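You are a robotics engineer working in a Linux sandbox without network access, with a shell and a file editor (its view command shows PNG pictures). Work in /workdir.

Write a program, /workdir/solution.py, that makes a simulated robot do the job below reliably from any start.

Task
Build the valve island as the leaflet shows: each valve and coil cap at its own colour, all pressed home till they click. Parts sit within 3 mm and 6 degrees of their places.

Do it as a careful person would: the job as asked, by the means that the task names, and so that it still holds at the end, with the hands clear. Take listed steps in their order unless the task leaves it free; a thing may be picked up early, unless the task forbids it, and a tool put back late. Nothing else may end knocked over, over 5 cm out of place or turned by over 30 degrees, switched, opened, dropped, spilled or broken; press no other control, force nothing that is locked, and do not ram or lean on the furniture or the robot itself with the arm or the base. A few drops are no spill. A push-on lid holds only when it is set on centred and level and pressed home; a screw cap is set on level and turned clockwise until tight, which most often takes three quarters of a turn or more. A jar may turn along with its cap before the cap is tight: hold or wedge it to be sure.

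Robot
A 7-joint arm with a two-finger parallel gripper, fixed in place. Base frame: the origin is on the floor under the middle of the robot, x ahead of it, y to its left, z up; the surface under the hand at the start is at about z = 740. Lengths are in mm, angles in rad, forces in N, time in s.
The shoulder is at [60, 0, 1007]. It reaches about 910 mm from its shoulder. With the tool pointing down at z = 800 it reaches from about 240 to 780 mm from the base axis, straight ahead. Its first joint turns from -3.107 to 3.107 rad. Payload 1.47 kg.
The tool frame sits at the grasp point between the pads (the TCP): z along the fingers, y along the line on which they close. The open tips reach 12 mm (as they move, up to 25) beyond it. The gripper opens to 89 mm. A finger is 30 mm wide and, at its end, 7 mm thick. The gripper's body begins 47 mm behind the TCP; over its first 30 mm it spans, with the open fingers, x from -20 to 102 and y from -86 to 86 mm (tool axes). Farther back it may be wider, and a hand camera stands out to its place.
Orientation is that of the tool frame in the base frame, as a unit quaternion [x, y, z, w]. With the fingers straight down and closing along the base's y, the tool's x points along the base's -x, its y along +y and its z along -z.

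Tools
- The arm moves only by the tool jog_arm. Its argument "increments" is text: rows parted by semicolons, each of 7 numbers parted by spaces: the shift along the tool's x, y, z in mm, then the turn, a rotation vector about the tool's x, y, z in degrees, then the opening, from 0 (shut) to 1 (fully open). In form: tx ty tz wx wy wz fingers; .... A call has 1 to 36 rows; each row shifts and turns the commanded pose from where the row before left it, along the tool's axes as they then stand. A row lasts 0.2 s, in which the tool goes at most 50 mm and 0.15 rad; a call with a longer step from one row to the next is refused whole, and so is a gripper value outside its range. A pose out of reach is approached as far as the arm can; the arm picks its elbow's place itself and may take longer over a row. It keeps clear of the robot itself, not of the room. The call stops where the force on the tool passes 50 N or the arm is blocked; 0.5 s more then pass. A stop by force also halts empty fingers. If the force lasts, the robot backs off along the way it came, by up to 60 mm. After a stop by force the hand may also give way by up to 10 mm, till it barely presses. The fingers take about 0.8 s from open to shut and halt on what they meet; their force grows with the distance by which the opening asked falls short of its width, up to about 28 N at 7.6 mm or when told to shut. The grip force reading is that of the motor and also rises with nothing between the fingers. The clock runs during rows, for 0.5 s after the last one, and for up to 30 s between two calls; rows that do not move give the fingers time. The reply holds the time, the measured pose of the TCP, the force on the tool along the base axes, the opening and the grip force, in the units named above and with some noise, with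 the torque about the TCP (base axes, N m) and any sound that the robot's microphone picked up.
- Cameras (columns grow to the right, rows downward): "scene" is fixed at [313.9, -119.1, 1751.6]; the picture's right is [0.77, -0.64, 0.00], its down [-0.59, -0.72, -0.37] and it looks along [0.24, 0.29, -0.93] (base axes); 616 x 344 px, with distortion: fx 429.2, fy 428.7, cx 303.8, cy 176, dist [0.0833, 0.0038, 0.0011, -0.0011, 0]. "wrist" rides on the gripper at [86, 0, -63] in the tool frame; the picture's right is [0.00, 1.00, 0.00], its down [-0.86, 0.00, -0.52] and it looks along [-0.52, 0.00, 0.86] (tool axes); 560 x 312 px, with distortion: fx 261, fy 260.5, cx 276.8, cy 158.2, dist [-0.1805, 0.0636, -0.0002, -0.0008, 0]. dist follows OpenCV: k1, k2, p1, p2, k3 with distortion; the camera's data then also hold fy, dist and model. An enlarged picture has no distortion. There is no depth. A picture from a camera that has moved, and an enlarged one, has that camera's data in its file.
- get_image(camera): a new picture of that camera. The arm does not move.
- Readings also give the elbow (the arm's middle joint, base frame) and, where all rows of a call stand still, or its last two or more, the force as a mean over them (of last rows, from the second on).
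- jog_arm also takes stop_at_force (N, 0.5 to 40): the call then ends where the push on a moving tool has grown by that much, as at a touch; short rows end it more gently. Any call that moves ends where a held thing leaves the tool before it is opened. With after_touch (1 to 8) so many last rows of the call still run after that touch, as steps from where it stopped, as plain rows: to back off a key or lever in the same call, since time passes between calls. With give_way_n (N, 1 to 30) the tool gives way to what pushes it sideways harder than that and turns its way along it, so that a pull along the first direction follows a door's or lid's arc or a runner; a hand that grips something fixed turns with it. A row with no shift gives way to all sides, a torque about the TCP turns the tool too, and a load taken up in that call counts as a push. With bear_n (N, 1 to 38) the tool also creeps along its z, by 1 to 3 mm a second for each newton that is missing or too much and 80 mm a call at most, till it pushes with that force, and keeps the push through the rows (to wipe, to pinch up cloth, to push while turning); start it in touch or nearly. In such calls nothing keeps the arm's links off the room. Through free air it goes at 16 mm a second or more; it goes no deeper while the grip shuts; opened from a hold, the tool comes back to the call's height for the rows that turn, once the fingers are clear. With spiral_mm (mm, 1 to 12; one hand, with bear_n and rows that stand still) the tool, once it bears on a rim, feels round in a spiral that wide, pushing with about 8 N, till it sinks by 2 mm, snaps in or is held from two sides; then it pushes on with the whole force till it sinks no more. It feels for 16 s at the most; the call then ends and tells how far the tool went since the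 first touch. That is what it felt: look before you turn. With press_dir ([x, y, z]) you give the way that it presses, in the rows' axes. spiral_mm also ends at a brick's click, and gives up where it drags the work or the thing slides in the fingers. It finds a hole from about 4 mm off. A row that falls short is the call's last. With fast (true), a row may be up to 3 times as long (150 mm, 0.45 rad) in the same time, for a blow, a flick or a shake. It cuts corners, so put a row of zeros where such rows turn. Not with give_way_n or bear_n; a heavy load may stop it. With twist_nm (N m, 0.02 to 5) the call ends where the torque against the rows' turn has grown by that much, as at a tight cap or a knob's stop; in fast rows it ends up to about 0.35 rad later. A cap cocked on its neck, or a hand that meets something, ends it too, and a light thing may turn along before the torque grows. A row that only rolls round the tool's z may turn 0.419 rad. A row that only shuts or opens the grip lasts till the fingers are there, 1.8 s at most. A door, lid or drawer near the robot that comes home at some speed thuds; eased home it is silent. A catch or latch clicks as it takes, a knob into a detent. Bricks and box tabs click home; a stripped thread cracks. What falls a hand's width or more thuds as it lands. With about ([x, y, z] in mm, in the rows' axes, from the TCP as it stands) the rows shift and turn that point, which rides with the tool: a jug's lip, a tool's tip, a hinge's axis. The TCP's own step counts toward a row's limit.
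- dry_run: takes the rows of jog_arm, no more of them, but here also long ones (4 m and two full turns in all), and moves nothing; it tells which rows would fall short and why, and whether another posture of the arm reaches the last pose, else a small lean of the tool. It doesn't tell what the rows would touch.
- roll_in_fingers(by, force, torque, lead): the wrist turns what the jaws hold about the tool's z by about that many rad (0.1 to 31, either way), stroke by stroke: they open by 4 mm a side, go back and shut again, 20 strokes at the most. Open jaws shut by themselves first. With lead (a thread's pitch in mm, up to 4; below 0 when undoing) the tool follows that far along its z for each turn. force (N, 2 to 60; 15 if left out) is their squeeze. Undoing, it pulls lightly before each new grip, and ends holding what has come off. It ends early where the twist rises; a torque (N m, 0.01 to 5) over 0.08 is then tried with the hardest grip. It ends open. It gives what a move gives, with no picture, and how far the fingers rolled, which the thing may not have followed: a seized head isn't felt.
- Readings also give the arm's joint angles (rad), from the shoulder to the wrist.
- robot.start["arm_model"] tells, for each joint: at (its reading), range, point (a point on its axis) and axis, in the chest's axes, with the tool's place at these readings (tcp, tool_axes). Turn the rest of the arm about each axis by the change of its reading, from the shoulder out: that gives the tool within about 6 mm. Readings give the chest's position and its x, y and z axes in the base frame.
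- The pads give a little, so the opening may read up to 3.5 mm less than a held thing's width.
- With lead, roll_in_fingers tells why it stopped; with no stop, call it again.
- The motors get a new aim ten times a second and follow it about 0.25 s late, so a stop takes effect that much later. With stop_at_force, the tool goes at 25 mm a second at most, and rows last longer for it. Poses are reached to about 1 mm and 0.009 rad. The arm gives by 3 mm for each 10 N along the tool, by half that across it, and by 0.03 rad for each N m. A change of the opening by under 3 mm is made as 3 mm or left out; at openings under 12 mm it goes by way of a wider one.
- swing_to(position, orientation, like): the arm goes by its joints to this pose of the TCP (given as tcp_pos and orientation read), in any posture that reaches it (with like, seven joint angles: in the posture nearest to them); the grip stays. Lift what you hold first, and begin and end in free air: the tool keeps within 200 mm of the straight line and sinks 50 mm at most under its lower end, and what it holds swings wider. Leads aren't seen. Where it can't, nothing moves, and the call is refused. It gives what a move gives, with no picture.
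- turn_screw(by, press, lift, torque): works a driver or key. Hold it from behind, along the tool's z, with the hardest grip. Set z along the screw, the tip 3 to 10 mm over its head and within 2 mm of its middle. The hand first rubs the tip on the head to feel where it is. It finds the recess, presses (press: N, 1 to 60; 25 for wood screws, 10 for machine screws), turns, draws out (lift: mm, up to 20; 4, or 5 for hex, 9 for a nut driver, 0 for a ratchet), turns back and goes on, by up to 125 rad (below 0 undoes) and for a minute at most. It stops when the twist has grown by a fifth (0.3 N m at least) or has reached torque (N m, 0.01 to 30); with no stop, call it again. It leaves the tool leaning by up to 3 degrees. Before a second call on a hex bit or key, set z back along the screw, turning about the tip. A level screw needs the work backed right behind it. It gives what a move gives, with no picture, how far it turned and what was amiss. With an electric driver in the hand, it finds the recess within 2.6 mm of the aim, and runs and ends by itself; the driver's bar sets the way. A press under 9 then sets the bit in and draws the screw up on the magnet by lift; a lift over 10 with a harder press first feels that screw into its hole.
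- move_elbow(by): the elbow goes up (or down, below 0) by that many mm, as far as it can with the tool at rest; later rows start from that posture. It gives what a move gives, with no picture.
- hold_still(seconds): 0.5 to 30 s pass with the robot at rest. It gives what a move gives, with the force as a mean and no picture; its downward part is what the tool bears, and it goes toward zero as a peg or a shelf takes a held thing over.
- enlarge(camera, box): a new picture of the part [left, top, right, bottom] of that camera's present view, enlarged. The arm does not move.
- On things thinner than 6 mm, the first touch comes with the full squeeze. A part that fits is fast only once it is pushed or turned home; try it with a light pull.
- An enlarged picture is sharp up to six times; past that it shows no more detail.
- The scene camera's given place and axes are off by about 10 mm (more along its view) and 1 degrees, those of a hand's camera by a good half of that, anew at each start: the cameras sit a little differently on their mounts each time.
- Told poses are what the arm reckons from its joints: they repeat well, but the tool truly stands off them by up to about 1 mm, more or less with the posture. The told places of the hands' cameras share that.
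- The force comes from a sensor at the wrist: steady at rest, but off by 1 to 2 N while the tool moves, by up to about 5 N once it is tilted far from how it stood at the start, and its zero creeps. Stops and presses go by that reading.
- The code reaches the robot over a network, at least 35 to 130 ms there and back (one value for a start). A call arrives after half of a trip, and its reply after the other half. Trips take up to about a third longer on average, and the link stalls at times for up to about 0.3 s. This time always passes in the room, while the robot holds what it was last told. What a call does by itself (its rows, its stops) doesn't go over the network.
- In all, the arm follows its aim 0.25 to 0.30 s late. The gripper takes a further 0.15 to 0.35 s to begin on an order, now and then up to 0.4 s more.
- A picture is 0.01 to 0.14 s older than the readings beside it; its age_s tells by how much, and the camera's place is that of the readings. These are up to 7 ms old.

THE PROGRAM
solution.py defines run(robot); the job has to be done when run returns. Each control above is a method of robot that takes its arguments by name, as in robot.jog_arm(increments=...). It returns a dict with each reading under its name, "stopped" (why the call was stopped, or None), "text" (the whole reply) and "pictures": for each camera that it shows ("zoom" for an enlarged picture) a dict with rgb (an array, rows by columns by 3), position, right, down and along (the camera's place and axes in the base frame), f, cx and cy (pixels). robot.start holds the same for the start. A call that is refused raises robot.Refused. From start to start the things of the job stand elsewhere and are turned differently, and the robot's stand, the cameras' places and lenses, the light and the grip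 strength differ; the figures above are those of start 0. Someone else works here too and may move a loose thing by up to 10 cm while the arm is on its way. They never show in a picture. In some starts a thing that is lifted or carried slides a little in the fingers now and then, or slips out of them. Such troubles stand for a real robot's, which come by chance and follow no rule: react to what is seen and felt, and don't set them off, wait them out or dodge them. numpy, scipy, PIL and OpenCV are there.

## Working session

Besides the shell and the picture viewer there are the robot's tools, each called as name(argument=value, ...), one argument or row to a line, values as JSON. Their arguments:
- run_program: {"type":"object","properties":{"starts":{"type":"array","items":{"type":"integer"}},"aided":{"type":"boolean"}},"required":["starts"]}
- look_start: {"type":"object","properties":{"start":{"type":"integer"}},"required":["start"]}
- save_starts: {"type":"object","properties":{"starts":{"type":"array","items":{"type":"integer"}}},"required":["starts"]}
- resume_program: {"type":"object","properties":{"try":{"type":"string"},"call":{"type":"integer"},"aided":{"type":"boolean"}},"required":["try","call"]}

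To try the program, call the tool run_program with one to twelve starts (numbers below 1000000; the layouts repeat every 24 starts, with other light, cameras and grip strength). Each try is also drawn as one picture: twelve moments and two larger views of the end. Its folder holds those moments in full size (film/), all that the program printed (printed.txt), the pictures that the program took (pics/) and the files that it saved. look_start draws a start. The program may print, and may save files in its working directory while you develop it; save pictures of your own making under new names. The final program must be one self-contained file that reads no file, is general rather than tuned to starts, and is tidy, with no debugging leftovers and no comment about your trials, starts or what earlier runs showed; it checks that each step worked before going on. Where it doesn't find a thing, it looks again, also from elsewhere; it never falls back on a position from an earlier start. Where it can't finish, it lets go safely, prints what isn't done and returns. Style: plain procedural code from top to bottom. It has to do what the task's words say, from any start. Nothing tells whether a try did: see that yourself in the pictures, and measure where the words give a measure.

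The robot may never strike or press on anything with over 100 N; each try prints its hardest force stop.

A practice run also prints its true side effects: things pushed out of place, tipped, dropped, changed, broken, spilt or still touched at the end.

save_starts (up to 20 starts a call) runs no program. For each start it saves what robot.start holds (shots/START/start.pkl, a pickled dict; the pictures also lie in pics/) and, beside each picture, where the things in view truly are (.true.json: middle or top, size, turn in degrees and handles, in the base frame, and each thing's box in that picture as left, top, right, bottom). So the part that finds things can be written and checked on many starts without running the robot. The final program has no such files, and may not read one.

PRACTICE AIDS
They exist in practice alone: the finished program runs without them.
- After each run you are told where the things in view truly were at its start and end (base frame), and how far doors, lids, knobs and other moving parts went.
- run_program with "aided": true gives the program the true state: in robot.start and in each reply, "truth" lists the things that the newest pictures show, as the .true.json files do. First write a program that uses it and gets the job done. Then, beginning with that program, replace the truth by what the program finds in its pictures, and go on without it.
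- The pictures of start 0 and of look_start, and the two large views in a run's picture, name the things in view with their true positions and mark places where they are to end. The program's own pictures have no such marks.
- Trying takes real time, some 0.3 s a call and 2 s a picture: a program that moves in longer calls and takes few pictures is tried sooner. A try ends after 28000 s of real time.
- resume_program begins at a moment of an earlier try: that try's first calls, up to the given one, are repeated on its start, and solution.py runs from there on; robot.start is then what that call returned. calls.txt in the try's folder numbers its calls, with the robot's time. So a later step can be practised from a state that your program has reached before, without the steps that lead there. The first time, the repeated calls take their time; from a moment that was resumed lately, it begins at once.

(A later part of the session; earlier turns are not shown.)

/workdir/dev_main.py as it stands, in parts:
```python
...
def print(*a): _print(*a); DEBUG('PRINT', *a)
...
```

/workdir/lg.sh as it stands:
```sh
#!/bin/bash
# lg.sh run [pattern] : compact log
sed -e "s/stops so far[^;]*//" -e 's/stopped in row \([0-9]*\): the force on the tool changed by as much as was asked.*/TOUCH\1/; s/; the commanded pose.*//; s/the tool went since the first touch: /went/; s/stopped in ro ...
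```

run_program(
  starts=[257,258,259,260,261,262],
)

```text
start 257: the program ran to its end; ended at 1674 s after 1053 calls; force stops 0; side effects: none; picture: runs/057_start257/film.png
truly, at the start (base frame, mm): solenoid coil middle [691.0, 124.0, 753.0], turned -5.0 degrees; solenoid coil middle [599.0, -67.0, 762.0], turned -127.0 degrees; solenoid coil middle [643.0, -8.0, 762.0], turned 42.0 degrees; solenoid coil middle [742.0, -78.0, 753.0], turned 179.0 degrees; green valve middle [481.0, 662.0, 753.0], turned 98.0 degrees; green coil cap middle [511.0, 54.0, 756.0], turned -93.0 degrees; blue valve middle [456.0, 487.0, 760.0], turned -97.0 degrees; blue coil cap middle [508.0, 4.0, 756.0], turned -93.0 degrees; red valve middle [609.0, 619.0, 761.0], turned 94.0 degrees; red coil cap middle [475.0, -58.0, 756.0], turned 1.0 degrees; yellow valve middle [535.0, 475.0, 759.0], turned -97.0 degrees; yellow coil cap middle [602.0, 111.0, 747.0], turned -92.0 degrees; bronze silencer middle [729.0, 204.0, 747.0], turned 56.0 degrees; bronze silencer middle [724.0, 247.0, 747.0], turned 25.0 degrees; inlet elbow middle [466.0, 322.0, 758.0], turned -80.0 degrees
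truly, at the end (base frame, mm): solenoid coil middle [587.0, 216.0, 813.0], turned -90.0 degrees; solenoid coil middle [587.0, 347.0, 813.0], turned -90.0 degrees; solenoid coil middle [587.0, 259.0, 813.0], turned -90.0 degrees; solenoid coil middle [587.0, 303.0, 813.0], turned -90.0 degrees; green valve middle [577.0, 347.0, 799.0], turned -90.0 degrees; green coil cap middle [587.0, 347.0, 834.0], turned -29.0 degrees; blue valve middle [577.0, 303.0, 799.0], turned -90.0 degrees; blue coil cap middle [587.0, 303.0, 834.0], turned -52.0 degrees; red valve middle [577.0, 259.0, 799.0], turned -90.0 degrees; red coil cap middle [587.0, 259.0, 834.0], turned 62.0 degrees; yellow valve middle [577.0, 215.0, 799.0], turned -90.0 degrees; yellow coil cap middle [587.0, 216.0, 834.0], turned -17.0 degrees; bronze silencer middle [594.0, 173.0, 780.0], turned -150.0 degrees; bronze silencer middle [560.0, 173.0, 780.0], turned 150.0 degrees; inlet elbow middle [571.0, 393.0, 781.0], turned -91.0 degrees; valve board middle [560.0, 557.0, 750.0], turned -97.0 degrees
blue valve: the part is not where it was
The valve island is built.

start 258: the program ran to its end; ended at 1518 s after 964 calls; force stops 0; side effects: none; picture: runs/057_start258/film.png
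truly, at the start (base frame, mm): solenoid coil middle [614.0, 48.0, 762.0], turned -61.0 degrees; solenoid coil middle [506.0, -110.0, 753.0], turned -158.0 degrees; solenoid coil middle [771.0, -34.0, 753.0], turned -133.0 degrees; solenoid coil middle [769.0, -116.0, 753.0], turned -85.0 degrees; green valve middle [379.0, 567.0, 761.0], turned 175.0 degrees; green coil cap middle [460.0, 126.0, 747.0], turned 126.0 degrees; blue valve middle [503.0, 347.0, 752.0], turned -37.0 degrees; blue coil cap middle [555.0, -5.0, 756.0], turned -90.0 degrees; red valve middle [503.0, 532.0, 787.0], turned -99.0 degrees; red coil cap middle [555.0, -55.0, 756.0], turned -90.0 degrees; yellow valve middle [467.0, 489.0, 761.0], turned -147.0 degrees; yellow coil cap middle [531.0, 131.0, 751.0], turned -27.0 degrees; bronze silencer middle [433.0, 253.0, 747.0], turned -146.0 degrees; bronze silencer middle [434.0, 44.0, 747.0], turned -141.0 degrees; inlet elbow middle [572.0, 547.0, 758.0], turned 112.0 degrees; coil board middle [587.0, -5.0, 750.0], turned -90.0 degrees
truly, at the end (base frame, mm): solenoid coil middle [587.0, 166.0, 813.0], turned -90.0 degrees; solenoid coil middle [587.0, 297.0, 813.0], turned -90.0 degrees; solenoid coil middle [587.0, 209.0, 813.0], turned -90.0 degrees; solenoid coil middle [587.0, 254.0, 813.0], turned -92.0 degrees; green valve middle [577.0, 297.0, 799.0], turned -90.0 degrees; green coil cap middle [587.0, 297.0, 834.0], turned 149.0 degrees; blue valve middle [577.0, 253.0, 799.0], turned -90.0 degrees; blue coil cap middle [587.0, 253.0, 834.0], turned -80.0 degrees; red valve middle [577.0, 209.0, 799.0], turned -90.0 degrees; red coil cap middle [587.0, 209.0, 834.0], turned -50.0 degrees; yellow valve middle [577.0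, 165.0, 799.0], turned -90.0 degrees; yellow coil cap middle [587.0, 165.0, 834.0], turned 7.0 degrees; bronze silencer middle [594.0, 123.0, 780.0], turned -150.0 degrees; bronze silencer middle [560.0, 123.0, 780.0], turned -150.0 degrees; inlet elbow middle [571.0, 343.0, 781.0], turned -90.0 degrees; valve board middle [485.0, 498.0, 750.0], turned -99.0 degrees
silencer: the hand met something, or lost what it held
The valve island is built.

start 259: the program ran to its end; ended at 1643 s after 1039 calls; force stops 0; side effects: none; picture: runs/057_start259/film.png
truly, at the start (base frame, mm): solenoid coil middle [529.0, -414.0, 762.0], turned -135.0 degrees; solenoid coil middle [478.0, -465.0, 762.0], turned -135.0 degrees; solenoid coil middle [627.0, -471.0, 753.0], turned -137.0 degrees; solenoid coil middle [488.0, -525.0, 762.0], turned 104.0 degrees; green valve middle [685.0, 32.0, 755.0], turned 150.0 degrees; green coil cap middle [484.0, -332.0, 756.0], turned 90.0 degrees; blue valve middle [710.0, -48.0, 787.0], turned -120.0 degrees; blue coil cap middle [460.0, -396.0, 756.0], turned -135.0 degrees; red valve middle [858.0, 49.0, 752.0], turned 114.0 degrees; red coil cap middle [400.0, -424.0, 756.0], turned 67.0 degrees; yellow valve middle [783.0, -55.0, 762.0], turned 137.0 degrees; yellow coil cap middle [560.0, -148.0, 747.0], turned -106.0 degrees; bronze silencer middle [353.0, -329.0, 747.0], turned -70.0 degrees; bronze silencer middle [648.0, -362.0, 747.0], turned 152.0 degrees; inlet elbow middle [673.0, -92.0, 749.0], turned -16.0 degrees; stop tube middle [291.0, -504.0, 759.0], turned -135.0 degrees
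truly, at the end (base frame, mm): solenoid coil middle [696.0, -205.0, 813.0], turned -135.0 degrees; solenoid coil middle [603.0, -298.0, 813.0], turned -135.0 degrees; solenoid coil middle [634.0, -268.0, 813.0], turned -135.0 degrees; solenoid coil middle [664.0, -236.0, 813.0], turned -135.0 degrees; green valve middle [688.0, -198.0, 799.0], turned -135.0 degrees; green coil cap middle [696.0, -205.0, 835.0], turned 76.0 degrees; blue valve middle [657.0, -229.0, 799.0], turned -135.0 degrees; blue coil cap middle [664.0, -236.0, 834.0], turned -144.0 degrees; red valve middle [626.0, -260.0, 799.0], turned -135.0 degrees; red coil cap middle [633.0, -268.0, 834.0], turned 117.0 degrees; yellow valve middle [595.0, -291.0, 799.0], turned -135.0 degrees; yellow coil cap middle [602.0, -299.0, 834.0], turned -79.0 degrees; bronze silencer middle [578.0, -333.0, 780.0], turned 165.0 degrees; bronze silencer middle [554.0, -309.0, 780.0], turned 105.0 degrees; inlet elbow middle [717.0, -162.0, 781.0], turned -136.0 degrees; valve board middle [795.0, -55.0, 750.0], turned -120.0 degrees
coil: the part is not where it was
The valve island is built.

start 260: the program ran to its end; ended at 1530 s after 940 calls; force stops 0; side effects: none; picture: runs/057_start260/film.png
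truly, at the start (base frame, mm): solenoid coil middle [618.0, 18.0, 762.0], turned 56.0 degrees; solenoid coil middle [616.0, -163.0, 753.0], turned -160.0 degrees; solenoid coil middle [668.0, -34.0, 762.0], turned -154.0 degrees; solenoid coil middle [756.0, -52.0, 753.0], turned -5.0 degrees; green valve middle [498.0, 524.0, 761.0], turned 124.0 degrees; green coil cap middle [552.0, 13.0, 756.0], turned -79.0 degrees; blue valve middle [446.0, 399.0, 763.0], turned -171.0 degrees; blue coil cap middle [580.0, -67.0, 756.0], turned -70.0 degrees; red valve middle [623.0, 451.0, 761.0], turned -29.0 degrees; red coil cap middle [567.0, -147.0, 747.0], turned -68.0 degrees; yellow valve middle [650.0, 307.0, 752.0], turned -180.0 degrees; yellow coil cap middle [406.0, 32.0, 747.0], turned 8.0 degrees; bronze silencer middle [658.0, 188.0, 747.0], turned 85.0 degrees; bronze silencer middle [458.0, 42.0, 747.0], turned -82.0 degrees; inlet elbow middle [673.0, 415.0, 758.0], turned 90.0 degrees; valve board middle [561.0, 443.0, 750.0], turned -81.0 degrees
truly, at the end (base frame, mm): solenoid coil middle [587.0, 203.0, 813.0], turned -90.0 degrees; solenoid coil middle [588.0, 248.0, 813.0], turned -90.0 degrees; solenoid coil middle [587.0, 115.0, 813.0], turned -90.0 degrees; solenoid coil middle [587.0, 160.0, 813.0], turned -90.0 degrees; green valve middle [577.0, 247.0, 799.0], turned -90.0 degrees; green coil cap middle [587.0, 247.0, 834.0], turned 49.0 degrees; blue valve middle [577.0, 203.0, 799.0], turned -90.0 degrees; blue coil cap middle [587.0, 203.0, 834.0], turned -23.0 degrees; red valve middle [577.0, 159.0, 799.0], turned -90.0 degrees; red coil cap middle [587.0, 159.0, 834.0], turned -130.0 degrees; yellow valve middle [577.0, 115.0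, 799.0], turned -90.0 degrees; yellow coil cap middle [587.0, 115.0, 834.0], turned -87.0 degrees; bronze silencer middle [594.0, 73.0, 780.0], turned -149.0 degrees; bronze silencer middle [560.0, 73.0, 780.0], turned 150.0 degrees; inlet elbow middle [572.0, 293.0, 781.0], turned -91.0 degrees; coil board middle [587.0, -55.0, 750.0], turned -90.0 degrees
The valve island is built.

start 261: the program ran to its end; ended at 1648 s after 976 calls; force stops 0; side effects: none; picture: runs/057_start261/film.png
truly, at the start (base frame, mm): solenoid coil middle [582.0, -392.0, 759.0], turned -178.0 degrees; solenoid coil middle [530.0, -460.0, 762.0], turned -78.0 degrees; solenoid coil middle [589.0, -465.0, 762.0], turned -130.0 degrees; solenoid coil middle [556.0, -537.0, 762.0], turned 106.0 degrees; green valve middle [750.0, 142.0, 764.0], turned 36.0 degrees; green coil cap middle [514.0, -388.0, 756.0], turned 88.0 degrees; blue valve middle [609.0, 23.0, 752.0], turned -164.0 degrees; blue coil cap middle [471.0, -413.0, 756.0], turned -130.0 degrees; red valve middle [749.0, -58.0, 761.0], turned -130.0 degrees; red coil cap middle [439.0, -451.0, 756.0], turned -130.0 degrees; yellow valve middle [710.0, -28.0, 763.0], turned -144.0 degrees; yellow coil cap middle [519.0, -302.0, 750.0], turned -43.0 degrees; bronze silencer middle [387.0, -281.0, 747.0], turned 105.0 degrees; bronze silencer middle [551.0, -256.0, 749.0], turned 45.0 degrees; inlet elbow middle [788.0, -264.0, 758.0], turned -78.0 degrees; stop tube middle [291.0, -503.0, 759.0], turned -135.0 degrees
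truly, at the end (base frame, mm): solenoid coil middle [664.0, -236.0, 813.0], turned -135.0 degrees; solenoid coil middle [602.0, -298.0, 813.0], turned -136.0 degrees; solenoid coil middle [695.0, -205.0, 813.0], turned -135.0 degrees; solenoid coil middle [633.0, -267.0, 813.0], turned -135.0 degrees; green valve middle [689.0, -198.0, 799.0], turned -135.0 degrees; green coil cap middle [696.0, -205.0, 834.0], turned 93.0 degrees; blue valve middle [658.0, -229.0, 799.0], turned -135.0 degrees; blue coil cap middle [665.0, -236.0, 834.0], turned -56.0 degrees; red valve middle [626.0, -260.0, 799.0], turned -135.0 degrees; red coil cap middle [634.0, -267.0, 834.0], turned -138.0 degrees; yellow valve middle [595.0, -291.0, 799.0], turned -135.0 degrees; yellow coil cap middle [602.0, -298.0, 834.0], turned -44.0 degrees; bronze silencer middle [554.0, -309.0, 780.0], turned 105.0 degrees; bronze silencer middle [578.0, -333.0, 780.0], turned 105.0 degrees; inlet elbow middle [717.0, -162.0, 781.0], turned -134.0 degrees; valve board middle [750.0, 19.0, 750.0], turned -144.0 degrees
red valve: the part is not where it was
The valve island is built.

start 262: the program ran to its end; ended at 1505 s after 889 calls; force stops 0; side effects: none; picture: runs/057_start262/film.png
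truly, at the start (base frame, mm): solenoid coil middle [647.0, 84.0, 753.0], turned 137.0 degrees; solenoid coil middle [541.0, -102.0, 762.0], turned -19.0 degrees; solenoid coil middle [720.0, 144.0, 753.0], turned 151.0 degrees; solenoid coil middle [630.0, -154.0, 762.0], turned 177.0 degrees; green valve middle [341.0, 428.0, 761.0], turned 163.0 degrees; green coil cap middle [532.0, 104.0, 751.0], turned 167.0 degrees; blue valve middle [351.0, 275.0, 752.0], turned -158.0 degrees; blue coil cap middle [498.0, -80.0, 756.0], turned -97.0 degrees; red coil cap middle [492.0, -130.0, 756.0], turned -97.0 degrees; yellow valve middle [524.0, 385.0, 764.0], turned 98.0 degrees; yellow coil cap middle [451.0, 100.0, 747.0], turned -148.0 degrees; bronze silencer middle [511.0, 209.0, 747.0], turned 166.0 degrees; bronze silencer middle [449.0, -6.0, 756.0], turned 115.0 degrees; inlet elbow middle [609.0, 441.0, 751.0], turned -7.0 degrees; coil board middle [530.0, -84.0, 750.0], turned -97.0 degrees; stop tube middle [512.0, -250.0, 759.0], turned -90.0 degrees
truly, at the end (base frame, mm): solenoid coil middle [587.0, 203.0, 813.0], turned -90.0 degrees; solenoid coil middle [587.0, 159.0, 813.0], turned -90.0 degrees; solenoid coil middle [587.0, 115.0, 813.0], turned -90.0 degrees; solenoid coil middle [587.0, 247.0, 813.0], turned -90.0 degrees; green valve middle [577.0, 247.0, 799.0], turned -90.0 degrees; green coil cap middle [587.0, 247.0, 834.0], turned 131.0 degrees; blue valve middle [577.0, 203.0, 799.0], turned -90.0 degrees; blue coil cap middle [587.0, 203.0, 834.0], turned -36.0 degrees; red valve middle [577.0, 159.0, 799.0], turned -90.0 degrees; red coil cap middle [587.0, 159.0, 834.0], turned -79.0 degrees; yellow valve middle [577.0,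 115.0, 799.0], turned -90.0 degrees; yellow coil cap middle [587.0, 115.0, 834.0], turned -134.0 degrees; bronze silencer middle [594.0, 73.0, 780.0], turned -30.0 degrees; bronze silencer middle [560.0, 73.0, 780.0], turned 150.0 degrees; inlet elbow middle [572.0, 293.0, 781.0], turned -90.0 degrees; valve board middle [487.0, 392.0, 750.0], turned -75.0 degrees
blue valve: the hand met something, or lost what it held
The valve island is built.
```

```bash
cd /workdir && python3 sm.py 057
```

```text
== 057_start257
 survey71 |77 greval 58/30 24N ! |126 bluval 34/45 <<130 the part is not where >> survey179 |185 bluval 30/60 FAR ! 14N |222 redval 45/45* |246 redval 30/60 ! 26N |284 yelval 59/30 ! 13N |323 coi 30/30 felt 12N |359 coi 14/15 felt 13N |395 coi 1/0 13N |429 coi 1/0 13N |462 grecap 1/0 ! 13N |497 blucap 2/0 ! 17N |531 redcap 15/15 ! 14N |566 yelcap 2/0 ! 18N |602 sil 8/11* |627 sil 49/45 5N ! TOP27N |713 sil 4/4* |738 sil 49/45 5N ! TOP20N |821 elb 30/30* |843 elb 60/22* FAR |868 elb 30/60 6N ! turn0 <<1051 The valve island is bu>>
== 057_start258
 survey64 |70 greval 30/60 ! 14N |109 bluval 1/0* FAR |134 bluval 30/60 FAR ! 18N |173 redval 15/15 FAR felt ! 26N |220 yelval 60/30 FAR 39N ! |288 coi 15/15 felt 14N |325 coi 30/30 FAR felt 13N |366 coi 1/0 felt 13N |402 coi 0/0 12N |433 grecap 1/0 24N ! TOP29N |492 blucap 2/0 ! 14N |527 redcap 1/0 ! 17N |562 yelcap 2/0 ! 26N |602 sil 64/30 LOST <<613 the hand met something>> survey662 |668 sil 49/45 5N ! TOP23N |745 sil 49/45 felt 5N ! pop ! |807 elb 24/9* |832 elb 60/22* FAR |858 elb 45/45 5N ! <<963 The valve island is bu>>
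== 057_start259
 survey64 |72 elb 16/21* |94 greval 6/15* |117 greval 30/60 ! 16N |157 bluval 0/0 ! 19N |199 redval 30/30* FAR |230 redval 45/45 ! 21N |271 yelval 18/15* |294 yelval 30/60 ! 18N |333 coi 15/15 <<337 the part is not where >> survey386 |392 coi 1/0 15N |427 coi 1/0 13N |459 coi 30/30 felt 14N |499 coi 1/0 felt 12N |537 grecap 2/0 24N ! |580 blucap 1/0 ! 22N |616 redcap 1/0 ! 13N |651 yelcap 1/0 ! 23N |689 sil 50/45 4N ! TOP29N |772 sil 10/11* |795 sil 49/45 4N ! TOP26N |880 elb 16/68* |904 elb 0/0* |926 elb 61/30 5N ! <<1038 The valve island is bu>>
== 057_start260
 survey64 |70 elb 24/28* |94 greval 54/15 ! 25N TOP28N |159 bluval 20/45 ! 21N |198 redval 15/15* |221 redval 29/60 ! 18N |258 yelval 0/0* |283 yelval 45/45 ! 10N |321 coi 15/15 12N |354 coi 1/0 felt 14N |394 coi 1/0 14N |431 coi 0/0 13N |464 grecap 2/0 ! 22N |501 blucap 2/0 22N ! TOP30N |558 redcap 1/0 ! 17N |593 yelcap 2/0 FAR ! 15N |627 sil 4/4* |651 sil 34/60 5N ! |705 sil 4/4* |728 sil 50/45 5N ! TOP21N |810 elb 16/66* |833 elb 30/60 FAR 6N ! <<940 The valve island is bu>>
== 057_start261
 survey64 |70 greval 47/15 25N ! |142 bluval 34/60 ! 27N |183 redval 15/15* |205 redval 44/45 <<211 the part is not where >> |218 redval 44/45 ! 20N |261 yelval 8/0* |283 yelval 29/60 ! 14N |323 coi 14/15 12N |357 coi 21/0 felt 12N |395 coi 15/15 felt 13N |435 coi 1/0 felt 12N |471 grecap 1/0 ! 17N |508 blucap 2/0 FAR ! 18N |543 redcap 1/0 FAR ! 14N |578 yelcap 12/15 ! 22N |616 sil 12/4* |640 sil 50/45 4N ! TOP20N |720 sil 34/60 5N ! survey816 |822 elb 30/30* |847 elb 60/23* |873 elb 44/45 5N ! <<976 The valve island is bu>>
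== 057_start262
 survey64 |70 greval 44/45 FAR ! 17N |108 bluval 0/0* LOST <<117 the hand met something>> |126 bluval 30/60 FAR ! 18N |166 redval 11/15* FAR |191 redval 45/45 ! 19N |227 yelval 25/60 FAR ! 22N |264 coi 0/0 13N |299 coi 14/15 13N |336 coi 1/0 felt 15N |373 coi 1/0 12N |406 grecap 13/15 ! 14N |443 blucap 1/0 ! 24N |482 redcap 1/0 ! 22N |521 yelcap 1/0 ! 17N |555 sil 4/4* |579 sil 49/45 6N ! TOP24N |656 sil 4/4* |678 sil 49/45 6N ! TOP21N |757 elb 44/2* |782 elb 43/45 5N ! <<889 The valve island is bu>>
```

```bash
cd /workdir && cat > rg.sh <<'E'
#!/bin/bash
./lg.sh $1 | awk -v a=$2 -v b=$3 '{n=substr($1,2)+0} n>=a && n<=b' | cut -c1-150
E
chmod +x rg.sh; ./rg.sh 057_start259 537 575; ./lg.sh 057_start259 | grep -A1 "inspect: green cap" | tail -2; echo; ./rg.sh 057_start258 772 802; echo; ./rg.sh 057_start261 768 822
```

```text
[537] inspect: green cap n3 c0.99 e0.58 
[537] misfit: 246.6 -77.3 2.4 0 False
[537] move: green cap cost 1.5 axis [1. 0. 0.] lean 2/0 w19.0 open 28.0 way 0 at [173. -50. -22.]
[543] glance: green cap n1 c0.98 e0.51 near 0.51 far 0.52 moved [-0.1 0.1 -0.1 0. 0. 0. ]
[547] grip: gap 18.9 for 19.0 slack [-0.3 -0. -0.3 0. 0. -0. ] F[0.8, 0.8, 0.1]
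[552] glance: green cap n1 c0.95 e0.55 near 0.55 far 0.58 moved [ 0.1 0. 0.1 -0. 0. -0. ]
[554] lowered: [-0.2 0.1 6.6] F[0.4, 1.3, 0.8] gap 18.9 TOUCH6
[555] push: h 4.9 xy [ 687.7 -202.7] d [ 0.1 -0.1 0.7] F[ 0.3 -0.1 0.1] T[-0.14, 0.14, 0.03] rot [-0. -0.1 0. ]
[556] push: h 4.1 xy [ 687.6 -203. ] d [-0.6 0.5 -2. ] F[ 0.8 -0.4 2.8] T[-0.1, 0.11, 0.01] rot [-0. -0.3 -0.1]
[557] push: h 3.9 xy [ 687.7 -203.1] d [-1.4 0.7 -5.3] F[-0.5 -0.3 6.3] T[-0.12, 0.16, 0.01] rot [-0.2 -0.4 -0.1]
[558] push: h 3.9 xy [ 687.9 -203.1] d [-2.5 0.9 -8.8] F[-0.4 0. 10.9] T[-0.14, 0.18, 0.01] rot [-0.1 0.1 -0.1]
[559] push: h 3.7 xy [ 687.8 -203.2] d [ -3.3 1.3 -12.1] F[ 0.2 0.3 13.5] T[-0.14, 0.12, 0.02] rot [-0.1 -0.6 0.5]
[560] push: h 3.6 xy [ 688. -203.4] d [ -4.3 1.8 -15.5] F[-0.3 0.2 17. ] T[-0.12, 0.08, 0.03] rot [ 0.2 -0.3 -0. ]
[561] push: h 3.5 xy [ 688. -202.9] d [ -4.7 1.4 -16.9] F[-0.3 -0.1 19.1] T[-0.19, 0.06, 0.02] rot [-0.4 -0.2 -0.1]
[562] push: h 3.3 xy [ 688.1 -202.9] d [ -5.7 1.7 -20.2] F[-1.2 1. 22.5] T[-0.18, 0.04, 0.02] rot [ 0.1 -0.2 0. ]
[563] push: h 2.1 xy [ 688. -202.7] d [ -6.6 1.9 -22.5] F[ 1.3 -0.3 23.5] T[-0.16, -0.1, 0.02] rot [ 0.1 -0.1 0. ]
[564] push: h -1.8 xy [ 687.6 -203. ] d [ -6.9 2.4 -22.1] F[ 0.9 0.1 24.2] T[-0.13, -0.09, 0.03] rot [ 0.1 -0.1 0. ]
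[564] pressed: [ 0.8 -0.9 -4.3] F[1.9, 1.1, 24.6] gap 18.9 
[565] eased: [1.9 2.2 1.6] [ 0.4 0.2 -0.3 0. 0. -0. ]
[566] [0.4, 0.4, 1.0] heard: snap
[574] inspect: green cap n3 c0.99 e0.64 
[574] misfit: 0.3 1.2 1.2 0 True
[1018] inspect: green cap n3 c0.99 e0.64 
[1018] misfit: 0.2 1.0 0.4 0 True

[774] inspect: silencer n3 c0.96 e0.62 
[774] misfit: 0.1 0.6 0.1 3.3 False
[778] glance: silencer n1 c0.96 e0.62 near 0.62 far 0.63 moved [-0. -0.1 -0. -0. -0. 0. ]
[782] grip: gap 14.8 for 17.3 slack [ 0.5 -0. -0.2 0. -0.2 -0. ] F[0.1, -0.1, -0.5]
[783] straightened: [-0.2 0.5 -0.5] [-0.03, 0.04, 0.01] [-0.4 -0. -0.4 0. -0. -0. ]
[784] push: h 2.7 xy [556.4 120.7] d [-0.5 0.1 -2.6] F[-3. -0.3 5.1] T[-0.01, 0.11, 0.02] rot [ 0.1 -0.1 -0. ]
[785] push: h 2.6 xy [556.4 120.7] d [-1.9 -0.1 -6. ] F[-3.9 -0.6 10.1] T[-0.02, 0.14, 0.02] rot [ 0.1 -0.3 -0. ]
[786] push: h 2.5 xy [556.5 120.7] d [-3.4 -0.4 -9.4] F[-4. -0.2 14.3] T[-0.06, 0.03, 0.02] rot [ 0.2 -0.2 -0. ]
[787] [-2.6, -1.3, 17.1] heard: snap
[787] push: h 1.2 xy [556.1 121. ] d [ -4.5 -0.9 -11.6] F[-2.7 -1.2 17.6] T[0.07, -0.01, -0.03] rot [ 0. -0.1 -0.3]
[788] [-0.1, 0.1, -0.3] heard: pop
[789] [0.0, 0.2, -0.6] heard: snap
[798] inspect: silencer n3 c0.97 e0.61 
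[798] misfit: 0.3 -0.5 0.9 -0.9 True

[769] inspect: silencer n3 c0.98 e0.68 
[769] misfit: 0.2 -0.5 0.2 0.1 True
[775] inspect: elbow n3 c0.00 e0.00 
[816] survey: missing []
[822] inspect: elbow n3 c0.84 e0.63 
[822] misfit: 116.6 -36.8 178.7 57.5 False
[822] move: elbow cost 21.9 axis [0. 1. 0.] lean 30/30 w19.6 open 28.0 way 25 at [-85. 114. -4.]
```

```bash
cd /workdir && cat > t96.py <<'E'
import glob,re,sys
K=sys.argv[1]
for f in sorted(sum((glob.glob(f'runs/{a}*/log.txt') for a in sys.argv[2:]),[])):
    k=None; out=''
    for l in open(f):
        m=re.match(r'\[(\d+) \d+s\] *([^:]*): ?(.*)',l.strip())
        if not m: continue
        n,tag,s=m.groups()
        if tag=='inspect':
            new=s.split(' n')[0]
            if K in new and new!=k: out+=' |'+new[:1]
            k=new
        if not k or K not in k: continue
        if tag=='misfit':
            v=s.split()
            if float(v[0])<5: out+=f' {v[1]}'+('' if v[4]=='True' else '?')
        if tag=='reply' and 'heard' in s: out+=' '+s.split('heard: ')[1].split(' ;')[0].replace('snap','!')
        if tag=='pressed': out+=' P'+s[1:].split(']')[0].split()[2]
        if tag=='straightened': out+=' S'
        if tag=='top press': out+=' T'
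    print(f[5:8],f[14:17],out)
E
python3 t96.py cap 042 054 057
```

```text
042 211  |g ! P-0.2 0.4 |b P-3.7 1.7? ! T 0.5 |r ! P0.3 0.4 |y ! P-0.1 0.6
042 212  |g ! P0.1 0.5 |b ! P-4. pop ! -0.5 |r ! P-4.2 pop ! -0.3 |y ! P0. 0.3
042 213  |g ! P-0.3 -0.9 |b P-3.6 0.7? ! T -0.7 |r ! P-0.5 -0.9 |y P-3.2 0.7? ! T 0.1
042 214  |g ! P-0.5 0.3 |b ! P-0.3 0.1 |r ! P-0.7 0.1 |y ! P-0. 0.1
042 215  |g ! P-0.2 0.2 |b ! P0.8 0.3 |r ! P0.7 0.1 |y ! P0.2 0.2
042 231  |g ! P-1.8 -0.1 |b ! P0.6 -0.0 |r ! P-0.6 -0.0 |y ! P0.4 0.2
054 246  |g |g P-3.9 |b ! P-0.9 0.5 |r ! P-0.3 0.4 |y ! P-1. 0.2 |g |b 0.0 |r 0.1 |y 0.2
054 252  |g ! P0.7 1.0 |b ! P0.9 0.9 |r ! P0.2 1.0 |y ! P1.5 0.6 |g 1.1 |b 0.9 |r 0.9 |y 1.0
054 253  |g ! P0.1 0.1 |b P-2.9 0.9? ! T 0.4 |r ! P0.4 0.3 |y ! P-0.3 0.3 |g -0.4 |b -0.3 |r 0.1 |y 0.1
054 254  |g ! P-0. 0.1 |b ! P0.3 -0.1 |r ! P-0.2 0.2 |y ! P0.4 0.3 |g 0.3 |b 0.1 |r 0.4 |y 0.2
054 255  |g ! P-0.5 0.5 |b ! P0.3 0.9 |r ! P0.9 0.4 |y ! P-0.5 0.7 |g 0.2 |b 0.3 |r 0.4 |y 0.3
054 256  |g ! P-0.4 0.3 |b ! P-0.1 0.3 |r ! P-0.9 -0.4 |y ! P-3.2 pop 1.1 |g -0.0 |b 0.2 |r -0.3 |y 1.1
057 257  |g ! P-0.5 0.4 |b ! P0.1 0.1 |r ! P-0.3 -0.2 |y ! P0.4 -0.4 |g 0.9 |b 0.6 |r -0.0 |y -0.4 |g -0.4 |b -0.3 |r -0.2 |y -0.6
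057 258  |g P-3.7 1.2? ! T 0.0 |b ! P0.3 0.0 |r ! P-0.1 0.6 |y ! P-3.6 -0.1 |g 0.3 |b 0.2 |r -0.2 |y 0.3
057 259  |g P-4.3 ! 1.2 |b ! P0.1 0.1 |r ! P0.5 0.3 |y ! P-2.1 -0.2 |g 1.0 |b 0.1 |r 0.4 |y 0.3
057 260  |g ! P-0.3 0.3 |b P-3.1 1.4? ! T 0.1 |r ! P0.2 0.4 |y ! P-0.3 0.4 |g 0.2 |b 0.4 |r 0.3 |y 0.4
057 261  |g ! P0.2 0.3 |b ! P-0.2 0.5 |r ! P0.1 0.5 |y ! P1. 0.2 |g 0.4 |b 0.5 |r 0.1 |y 0.4
057 262  |g ! P0.6 0.2 |b ! P-1.7 0.2 |r ! P0.1 0.6 |y ! P0.3 0.1 |g 0.4 |b -0.7 |r 0.0 |y 0.1
```

```bash
cd /workdir && wc -l src/*.py && cat src/80_handle.py
```

```text
   92 src/10_base.py
   82 src/15_solids.py
   71 src/20_kit.py
   52 src/30_arm.py
  112 src/35_room.py
  151 src/40_move.py
  209 src/45_camera.py
  111 src/48_paint.py
   60 src/50_fit.py
   95 src/55_table.py
  204 src/60_search.py
  190 src/70_plan.py
  381 src/80_handle.py
  202 src/90_main.py
 2012 total


# ---------------------------------------------------------------- looking at parts

def refresh(job):
    job.room = room_of(job, placed_parts(job))


def survey(job, views, lost=None):
    find_loose_parts(job, views, lost)
    refresh(job)
    DEBUG('survey', job)


def survey_again(job, lost):
    """Finds all loose parts anew, from other places than before; for a lost one it also looks far to the back."""
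    set_gap(job, FULL_GAP)
    shift, views = job.random.uniform(-35, 35, 3), []
    for stations in (OVERVIEW, FAR_BACK):
        views += [develop(job, view) for _ in visit(job, stations, shift) for view in quarters(job)]
        survey(job, views, lost)
        if lost.pose is not None:
            break


def views_around(job, part):
    """Close pictures of a part from three sides, as far apart as the arm and the things around allow."""
    point = carry(part.pose, part.kind.form.middle)
    lean, bearing, roll = grid((20, 35, 48), np.arange(0, 360, 30) + job.random.uniform(0, 30), (0, 90, 180, 270)).T
    sights = unit(heading(bearing) * np.tan(np.radians(lean))[:, None] + Z)
    goals = poses_to_look(job, point + 280 * sights, point, bearing + roll)
    others = room_of(job, placed_parts(job, without=part))
    blocked = intrusion(others, pose(frame_along(sights, X), point), np.arange(18, 280, 4)[:, None] * Z, BARE) > 0
    joints, costs = postures(job, job.room, goals)
    costs += 1.5 * blocked + np.where(intrusion(job.room, goals, outline_points(job), SWING) < 0, 0, np.inf)
    views, apart = [], np.full(len(goals), 0.6)
    for _ in range(8):
        k = np.argmax(2.5 * apart - costs - 0.2 * np.abs(joints - job.joints).max(1))
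        if len(views) == 3 or np.isinf(costs[k]):
            break
        costs[k] = np.inf
        with suppress(Stuck):
            travel(job, goals[k], joints[k])
            views.append(develop(job, photograph_of(job, point, part.kind.form.radius + 14)))
            imagine(job, views[-1], placed_parts(job, without=part))
            apart = np.minimum(apart if len(views) > 1 else 1.1, np.linalg.norm(sights - sights[k], axis=1))
    return views


def inspect(job, part):
    """Measures a part's pose from close by; it is None if the part is no longer there."""
    kind, views = part.kind, views_around(job, part)
    if not views:
        raise Stuck("the camera cannot get a look at it")
    fits = [settle(job, kind, part.pose, views), fit_at(job, kind, carry(part.pose, kind.middle), views)]
    if np.linalg.norm(part.pose[:3, 3] - part.seat[:3, 3]) < 10:
        fits.append(settle(job, kind, part.seat, views))
    best = max(fits, key=lambda fit: fit.score)
    for _ in range(3):
        best = max(best, settle(job, kind, best.pose, views), key=lambda fit: fit.score)
    DEBUG('inspect', job, part, views, best)
    part.pose = best.pose if convincing(job, part, best) else None
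    axis = best.pose[:3, 2]
    lies_on_hexagon = len(kind.twins) == 6 and abs(axis[2] + 0.07) < 0.09
    if part.pose is not None and (kind.round or lies_on_hexagon):
        part.pose = pose(frame_along(axis, np.cross(Z, axis)), part.pose[:3, 3])
    refresh(job)


def glance(job, part, placed, loose):
    """A part's pose as one picture from the hand's place shows it, or None if it doesn't show it there.

    One picture tells little of depth, so the pose stays close to the given one unless the part has clearly moved.
    Then it is fitted with the stiffness given as loose.
    """
    kind, middle = part.kind, carry(placed, part.kind.form.middle)
    view = develop(job, photograph_of(job, middle, kind.form.radius + 6))
    imagine(job, view, placed_parts(job, without=part))
    stiff = np.diag([8] * 3 + [2e4] * 3)
    near = judge(kind, fit_edges(kind.form, placed, [view], (1.5, 1.2, 1, 0.8), stiff), [view])
    far = judge(kind, fit_edges(kind.form, placed, [view], (7, 5, 4, 3, 2, 1.5, 1.2, 1, 0.8), loose), [view])
    apart = project(view, carry(far.pose, kind.hull)) - project(view, carry(near.pose, kind.hull))
    apart = np.linalg.norm(apart, axis=1).mean() * np.linalg.norm(view.pose[:3, 3] - middle) / view.f
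    best = far if apart > 1 and far.edges > near.edges + 0.05 and far.score > near.score else near
    DEBUG('glance', job, part, [view], best, placed, near, far)
    return best.pose if best.colours > 0.4 and best.edges > 0.3 else None


# ---------------------------------------------------------------- taking and leaving parts

def move_gently(job, goal, guard=6):
    if np.abs(goal - job.aim).max() > 0.01 and not glide(job, goal, guard):
        raise Stuck("the hand met something, or lost what it held")


def come_over(job, tool, height):
    """Brings the hand to a height over a tool pose."""
    way = way_out(job, tool, outline_points(job))
    if way is None:
        raise Stuck("the pose is out of reach")
    travel(job, way.entry, way.joints)
    move_gently(job, way.above)
    move_gently(job, shifted(tool, height * Z))


def rise(job):
    way = way_out(job, job.aim, outline_points(job))
    for goal in (way.above, way.entry) if way else (shifted(job.aim, 90 * Z),):
        move_gently(job, goal, guard=25)


def height_over(job, tool):
    return job.tool[2, 3] - tool[2, 3]


def grip(job, part, move):
    """Brings the fingers round a part and shuts them."""
    set_gap(job, move.opening)
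    job.attempt = move.start @ move.grip
    come_over(job, job.attempt, 22)
    seen = glance(job, part, part.pose, np.diag([1] * 3 + [1e3] * 3))
    shift = None if seen is None else carry(seen, part.kind.middle) - carry(part.pose, part.kind.middle)
    if shift is None or np.linalg.norm(shift) > 4:
        raise Stuck("the part is not where it was")
    tool = shifted(job.attempt, shift * [1, 1, 0])
    move_gently(job, shifted(tool, 20 * Z))
    if not (glide(job, shifted(tool, 6 * Z), guard=4, row=3) and glide(job, tool, guard=3, row=1.5)):
        DEBUG('touched at', height_over(job, tool))
        if height_over(job, tool) > 2.5:
            raise Stuck("the fingers met something")
        glide(job, shifted(job.aim, 0.7 * Z))
    slack = step_between(tool, job.tool) * [1, 0, 1, 0, 1, 0]
    set_gap(job, 0)
    DEBUG('grip', job, part, move, slack)
    if not move.width - 4 < job.gap < (move.opening - 3 if move.target is None else move.width + 2.8):
        set_gap(job, move.opening)
        raise Stuck("the fingers did not close on the part as they should")
    job.held, job.in_hand, job.release_gap = part, inverse(nudged(move.grip, slack)), move.opening
    job.taken_from, part.pose = part.pose, None
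    refresh(job)


def look_in_hand(job):
    """Measures how the part sits in the fingers; it can only have slid along the pads."""
    axis = job.in_hand[1, :3]
    along, eye = np.outer(axis, axis), np.eye(3)
    stiffness = block_diag(0.3 * eye + 50 * along, 100 * eye + 2e4 * (eye - along))
    seen = glance(job, job.held, job.tool @ job.in_hand, stiffness)
    if seen is None:
        raise Stuck("the part has shifted in the fingers")
    job.in_hand = inverse(job.tool) @ seen


def carry_over(job, target, height):
    """Brings the held part to a height over a pose, and gives the tool pose that puts it there."""
    job.attempt = target @ inverse(job.in_hand)
    come_over(job, job.attempt, height + 12)
    look_in_hand(job)
    kind, tool = job.held.kind, target @ inverse(job.in_hand)
    width = np.array([job.gap + 2])
    job.release_gap = min(FULL_GAP, np.ceil(openings_for(kind, target, tool[None], width)[0] / 2) * 2)
    hand = hand_shape(width[0] // 3 * 3, job.release_gap)
    if intrusion(job.room, tool[None], hand.points, BARE)[0] > 2:
        raise Stuck("the part has slid too far in the fingers")
    move_gently(job, shifted(tool, height * Z))
    return tool


def let_go(job):
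    """Opens the fingers and rises."""
    part = job.held
    set_gap(job, job.release_gap)
    part.pose, job.held = job.tool @ job.in_hand, None
    refresh(job)
    rise(job)


def set_down(job, target):
    tool = carry_over(job, target, 5)
    glide(job, shifted(tool, -7 * Z), guard=2.5, row=1)
    DEBUG('set down at', height_over(job, tool))
    let_go(job)


def lower_and_leave(job):
    """Lowers the held part till it touches something, and lets go."""
    glide(job, shifted(job.aim, (job.manifold[2, 3] - MANIFOLD_HEIGHT + 8 - job.aim[2, 3]) * Z), guard=3, row=4)
    job.release_gap = min(FULL_GAP, job.gap + 25)
    let_go(job)


def set_aside(job):
    """Sets the held part down on a free spot of the table, however it sits in the fingers."""
    spot = free_spot(job, job.room)[:3, 3]
    goals = pose(frame_along(-Z, heading(np.arange(0, 360, 45))), spot + Z * tip_reach(job.gap))
    job.attempt = goals[(postures(job, job.room, goals)[1] + failure_costs(job, goals)).argmin()]
    come_over(job, job.attempt, 70)
    lower_and_leave(job)


def put_back(job):
    come_over(job, job.taken_from @ inverse(job.in_hand), 30)
    glide(job, shifted(job.aim, -32 * Z), guard=3, row=2)
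    let_go(job)


def top_of(placed, kind):
    corners = carry(placed, kind.form.corners)
    return corners[corners[:, 2] > corners[:, 2].max() - 1.5].mean(0)


def draw_out(job, part):
    """Draws a part that the fingers cannot get round into the open, with the shut fingertips on its top."""
    def merit(shift):
        way = shifted(part.pose, np.linspace(0.3, 1, 8)[:, None] * shift + 2 * Z)
        if intrusion(others, way, part.kind.bulk, BARE).max() > 0:
            return -np.inf
        return -min(9, grip_options(job, others, part.kind, way[-1]).cost.min()) - np.linalg.norm(way[-1, :2, 3]) / 50

    others = room_of(job, placed_parts(job, without=part))
    shift = max(50 * heading(np.arange(0, 360, 30)), key=merit)
    if np.isinf(merit(shift)):
        raise Stuck("it is hemmed in on all sides")
    lean, bearing, roll = grid((0, 20, 35, 50, 62), range(0, 360, 15), (0, 90, 180, 270)).T
    turns = turn(Z, bearing) @ turn(Y, 180 - lean) @ turn(Z, roll)
    tips = carry(pose(turns), grid((-15, 0, 15), (-7, 0, 7), [tip_reach(0)]))
    lowest = tips[..., 2:] < tips[..., 2:].min(1, keepdims=True) + 0.1
    goals = pose(turns, top_of(part.pose, part.kind) - (tips * lowest).sum(1) / lowest.sum(1))
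    costs = lean / 50 + failure_costs(job, goals)
    for poses in (goals, shifted(goals, shift)):
        costs += postures(job, others, poses)[1] + crowding(others, poses, 0, 0)
    for k in np.argsort(costs)[:min(20, np.isfinite(costs).sum())]:
        if way_out(job, goals[k], outline(0)):
            set_gap(job, 0)
            job.attempt = goals[k]
            come_over(job, job.attempt, 6)
            glide(job, shifted(job.aim, -10 * Z), guard=2, row=1)
            glide(job, shifted(job.aim, shift - 1.5 * Z), guard=9, row=3)
            DEBUG('drawn', shift, lean[k], job.force)
            part.pose = shifted(part.pose, shift / 2)
            return rise(job)
    raise Stuck("the fingers cannot get at it")


# ---------------------------------------------------------------- seating parts

def push(job, limit, floor):
    """Presses straight down by small steps, till a click, a force or a height of the tool is reached.

    A loaded arm bends outward, so each step draws inward, gives way to any force from the side and turns the tool back.
    """
    upright, inward, clicked = job.tool[:3, :3], -unit(job.tool[:3, 3] * [1, 1, 0]), job.pressed.clicked
    for _ in range(20):
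        force = job.force - job.idle_force
        if job.pressed.clicked != clicked or force[2] > limit or job.tool[2, 3] < floor:
            break
        depth = min(3.5, 0.7 * (limit - force[2]) + 0.8)
        step = np.clip(force * [0.16, 0.16, 0], -1, 1) + depth * (0.25 * inward - Z)
        glide(job, pose(upright @ job.tool[:3, :3].T @ job.aim[:3, :3], job.aim[:3, 3] + step))
        DEBUG('push', job, upright, floor)


def ease(job):
    """Takes the load off the arm, slowly enough that it does not tug at what it holds."""
    glide(job, job.tool, row=3)


def feel_for_hole(job):
    jog(job, np.zeros((3, 6)), bear_n=10, spiral_mm=4, press_dir=(-job.tool[2, :3]).round(4).tolist())
    job.aim = job.tool


def insert(job, target):
    """Lowers the held part into its seat and presses it there.

    One that can spin in its hole is pressed too lightly for a click, since it cannot be turned right after that.
    """
    def in_seat():
        return height_over(job, tool) < kind.lead - 2.5 and np.linalg.norm((job.tool - tool)[:2, 3]) < 5

    part, kind = job.held, job.held.kind
    tool = carry_over(job, target, kind.lead + 3)
    job.pressed, job.idle_force, floor = part, job.force, tool[2, 3] - 2.5
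    most = 4 if kind.spins else 38 if kind.latches else 12
    for _ in range(3):
        glide(job, shifted(tool, -2 * Z), guard=3.5, row=2)
        DEBUG('lowered', job, tool)
        if height_over(job, tool) > kind.lead + 3.3:
            break
        if kind.latches:
            push(job, min(most, 18), floor)
        before = height_over(job, tool)
        if part.clicked or before < (kind.lead - 3 if kind.latches else 3):
            break
        ease(job)
        feel_for_hole(job)
        DEBUG('felt', job, tool)
        if kind.latches or height_over(job, tool) > before - 2:
            break
        tool = shifted(job.tool, -height_over(job, tool) * Z)
    if in_seat() and not part.clicked:
        push(job, most, floor)
    DEBUG('pressed', job, tool)
    entered = in_seat()
    ease(job)
    DEBUG('eased', job.force, step_between(job.aim, job.tool))
    if not (entered or part.clicked):
        raise Stuck("the part did not go into its seat")
    let_go(job)


def withstands_pull(job):
    """Whether the held part stays where it is under a light pull."""
    idle = job.force[2]
    for _ in range(5):
        glide(job, shifted(job.aim, Z))
        if idle - job.force[2] > 3.2:
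            ease(job)
            return True
    return False


def grip_in_seat(job, part):
    """Grips a part that is in its seat, and tells how far off it sits."""
    move, off = plan_lift(job, part, part.kind.grips.hold_cost + part.kind.grips.spin_cost), misfit(part)
    if move is None:
        raise Stuck("there is no room to grip it")
    grip(job, part, move)
    return off


def turn_in_seat(job, part):
    """Turns a part about its upright axis till it stands as in the leaflet."""
    axis, back = part.pose[:3, 3], turn(Z, -grip_in_seat(job, part).turn)
    glide(job, pose(back, axis - back @ axis) @ job.aim)
    DEBUG('turned', 0, job.force, job.reply['torque'])
    let_go(job)


def straighten(job, part):
    """Sets a part right that is cocked or turned in its seat, and presses it on while the fingers hold it so."""
    above = grip_in_seat(job, part).above
    tool = max(part.seat @ part.kind.twins @ inverse(job.in_hand), key=lambda twin: twin[:3, 0] @ job.tool[:3, 0])
    job.pressed, job.idle_force = part, job.force
    glide(job, shifted(tool, (above + 0.5) * Z))
    DEBUG('straightened', job.force, job.reply['torque'], step_between(job.aim, job.tool))
    push(job, 38, tool[2, 3] - 2.5)
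    ease(job)
    let_go(job)


def press_home(job, part):
    """Presses on a part's top with the shut fingertips."""
    corners = part.kind.form.corners
    top = corners[corners[:, 2] > corners[:, 2].max() - 0.2].mean(0)
    goals = pose(frame_along(-Z, heading(np.arange(0, 360, 30))), carry(part.pose, top) + Z * tip_reach(0))
    others = room_of(job, placed_parts(job, without=part))
    costs = postures(job, others, goals)[1] + crowding(others, goals, 0, 0)
    if np.isinf(costs.min()):
        raise Stuck("there is no room to press")
    set_gap(job, 0)
    come_over(job, goals[costs.argmin()], 6)
    job.pressed, job.idle_force = part, job.force
    glide(job, shifted(job.aim, -9 * Z), guard=3, row=1.5)
    push(job, 25 if part.clicked else 42, carry(part.seat, top)[2] + tip_reach(0) - 4)
    ease(job)
    DEBUG('top press', job, goals[costs.argmin()])
    rise(job)


def misfit(part):
    """How far a part is from its seat: aside and above in mm, its tilt and its turn in degrees."""
    kind, offset = part.kind, inverse(part.seat) @ part.pose
    shift, pitch = carry(offset, kind.middle) - kind.middle, 360 / len(kind.twins)
    angle = 0 if kind.round else (bearing_of(offset[:3, 0]) + pitch / 2) % pitch - pitch / 2
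    return Bag(aside=np.hypot(*shift[:2]), above=shift[2], tilt=np.degrees(np.arccos(min(offset[2, 2], 1))), turn=angle)


def sits_well(part):
    off = misfit(part)
    return np.hypot(off.aside, off.above) < 3 and max(off.tilt, abs(off.turn)) < 6
```

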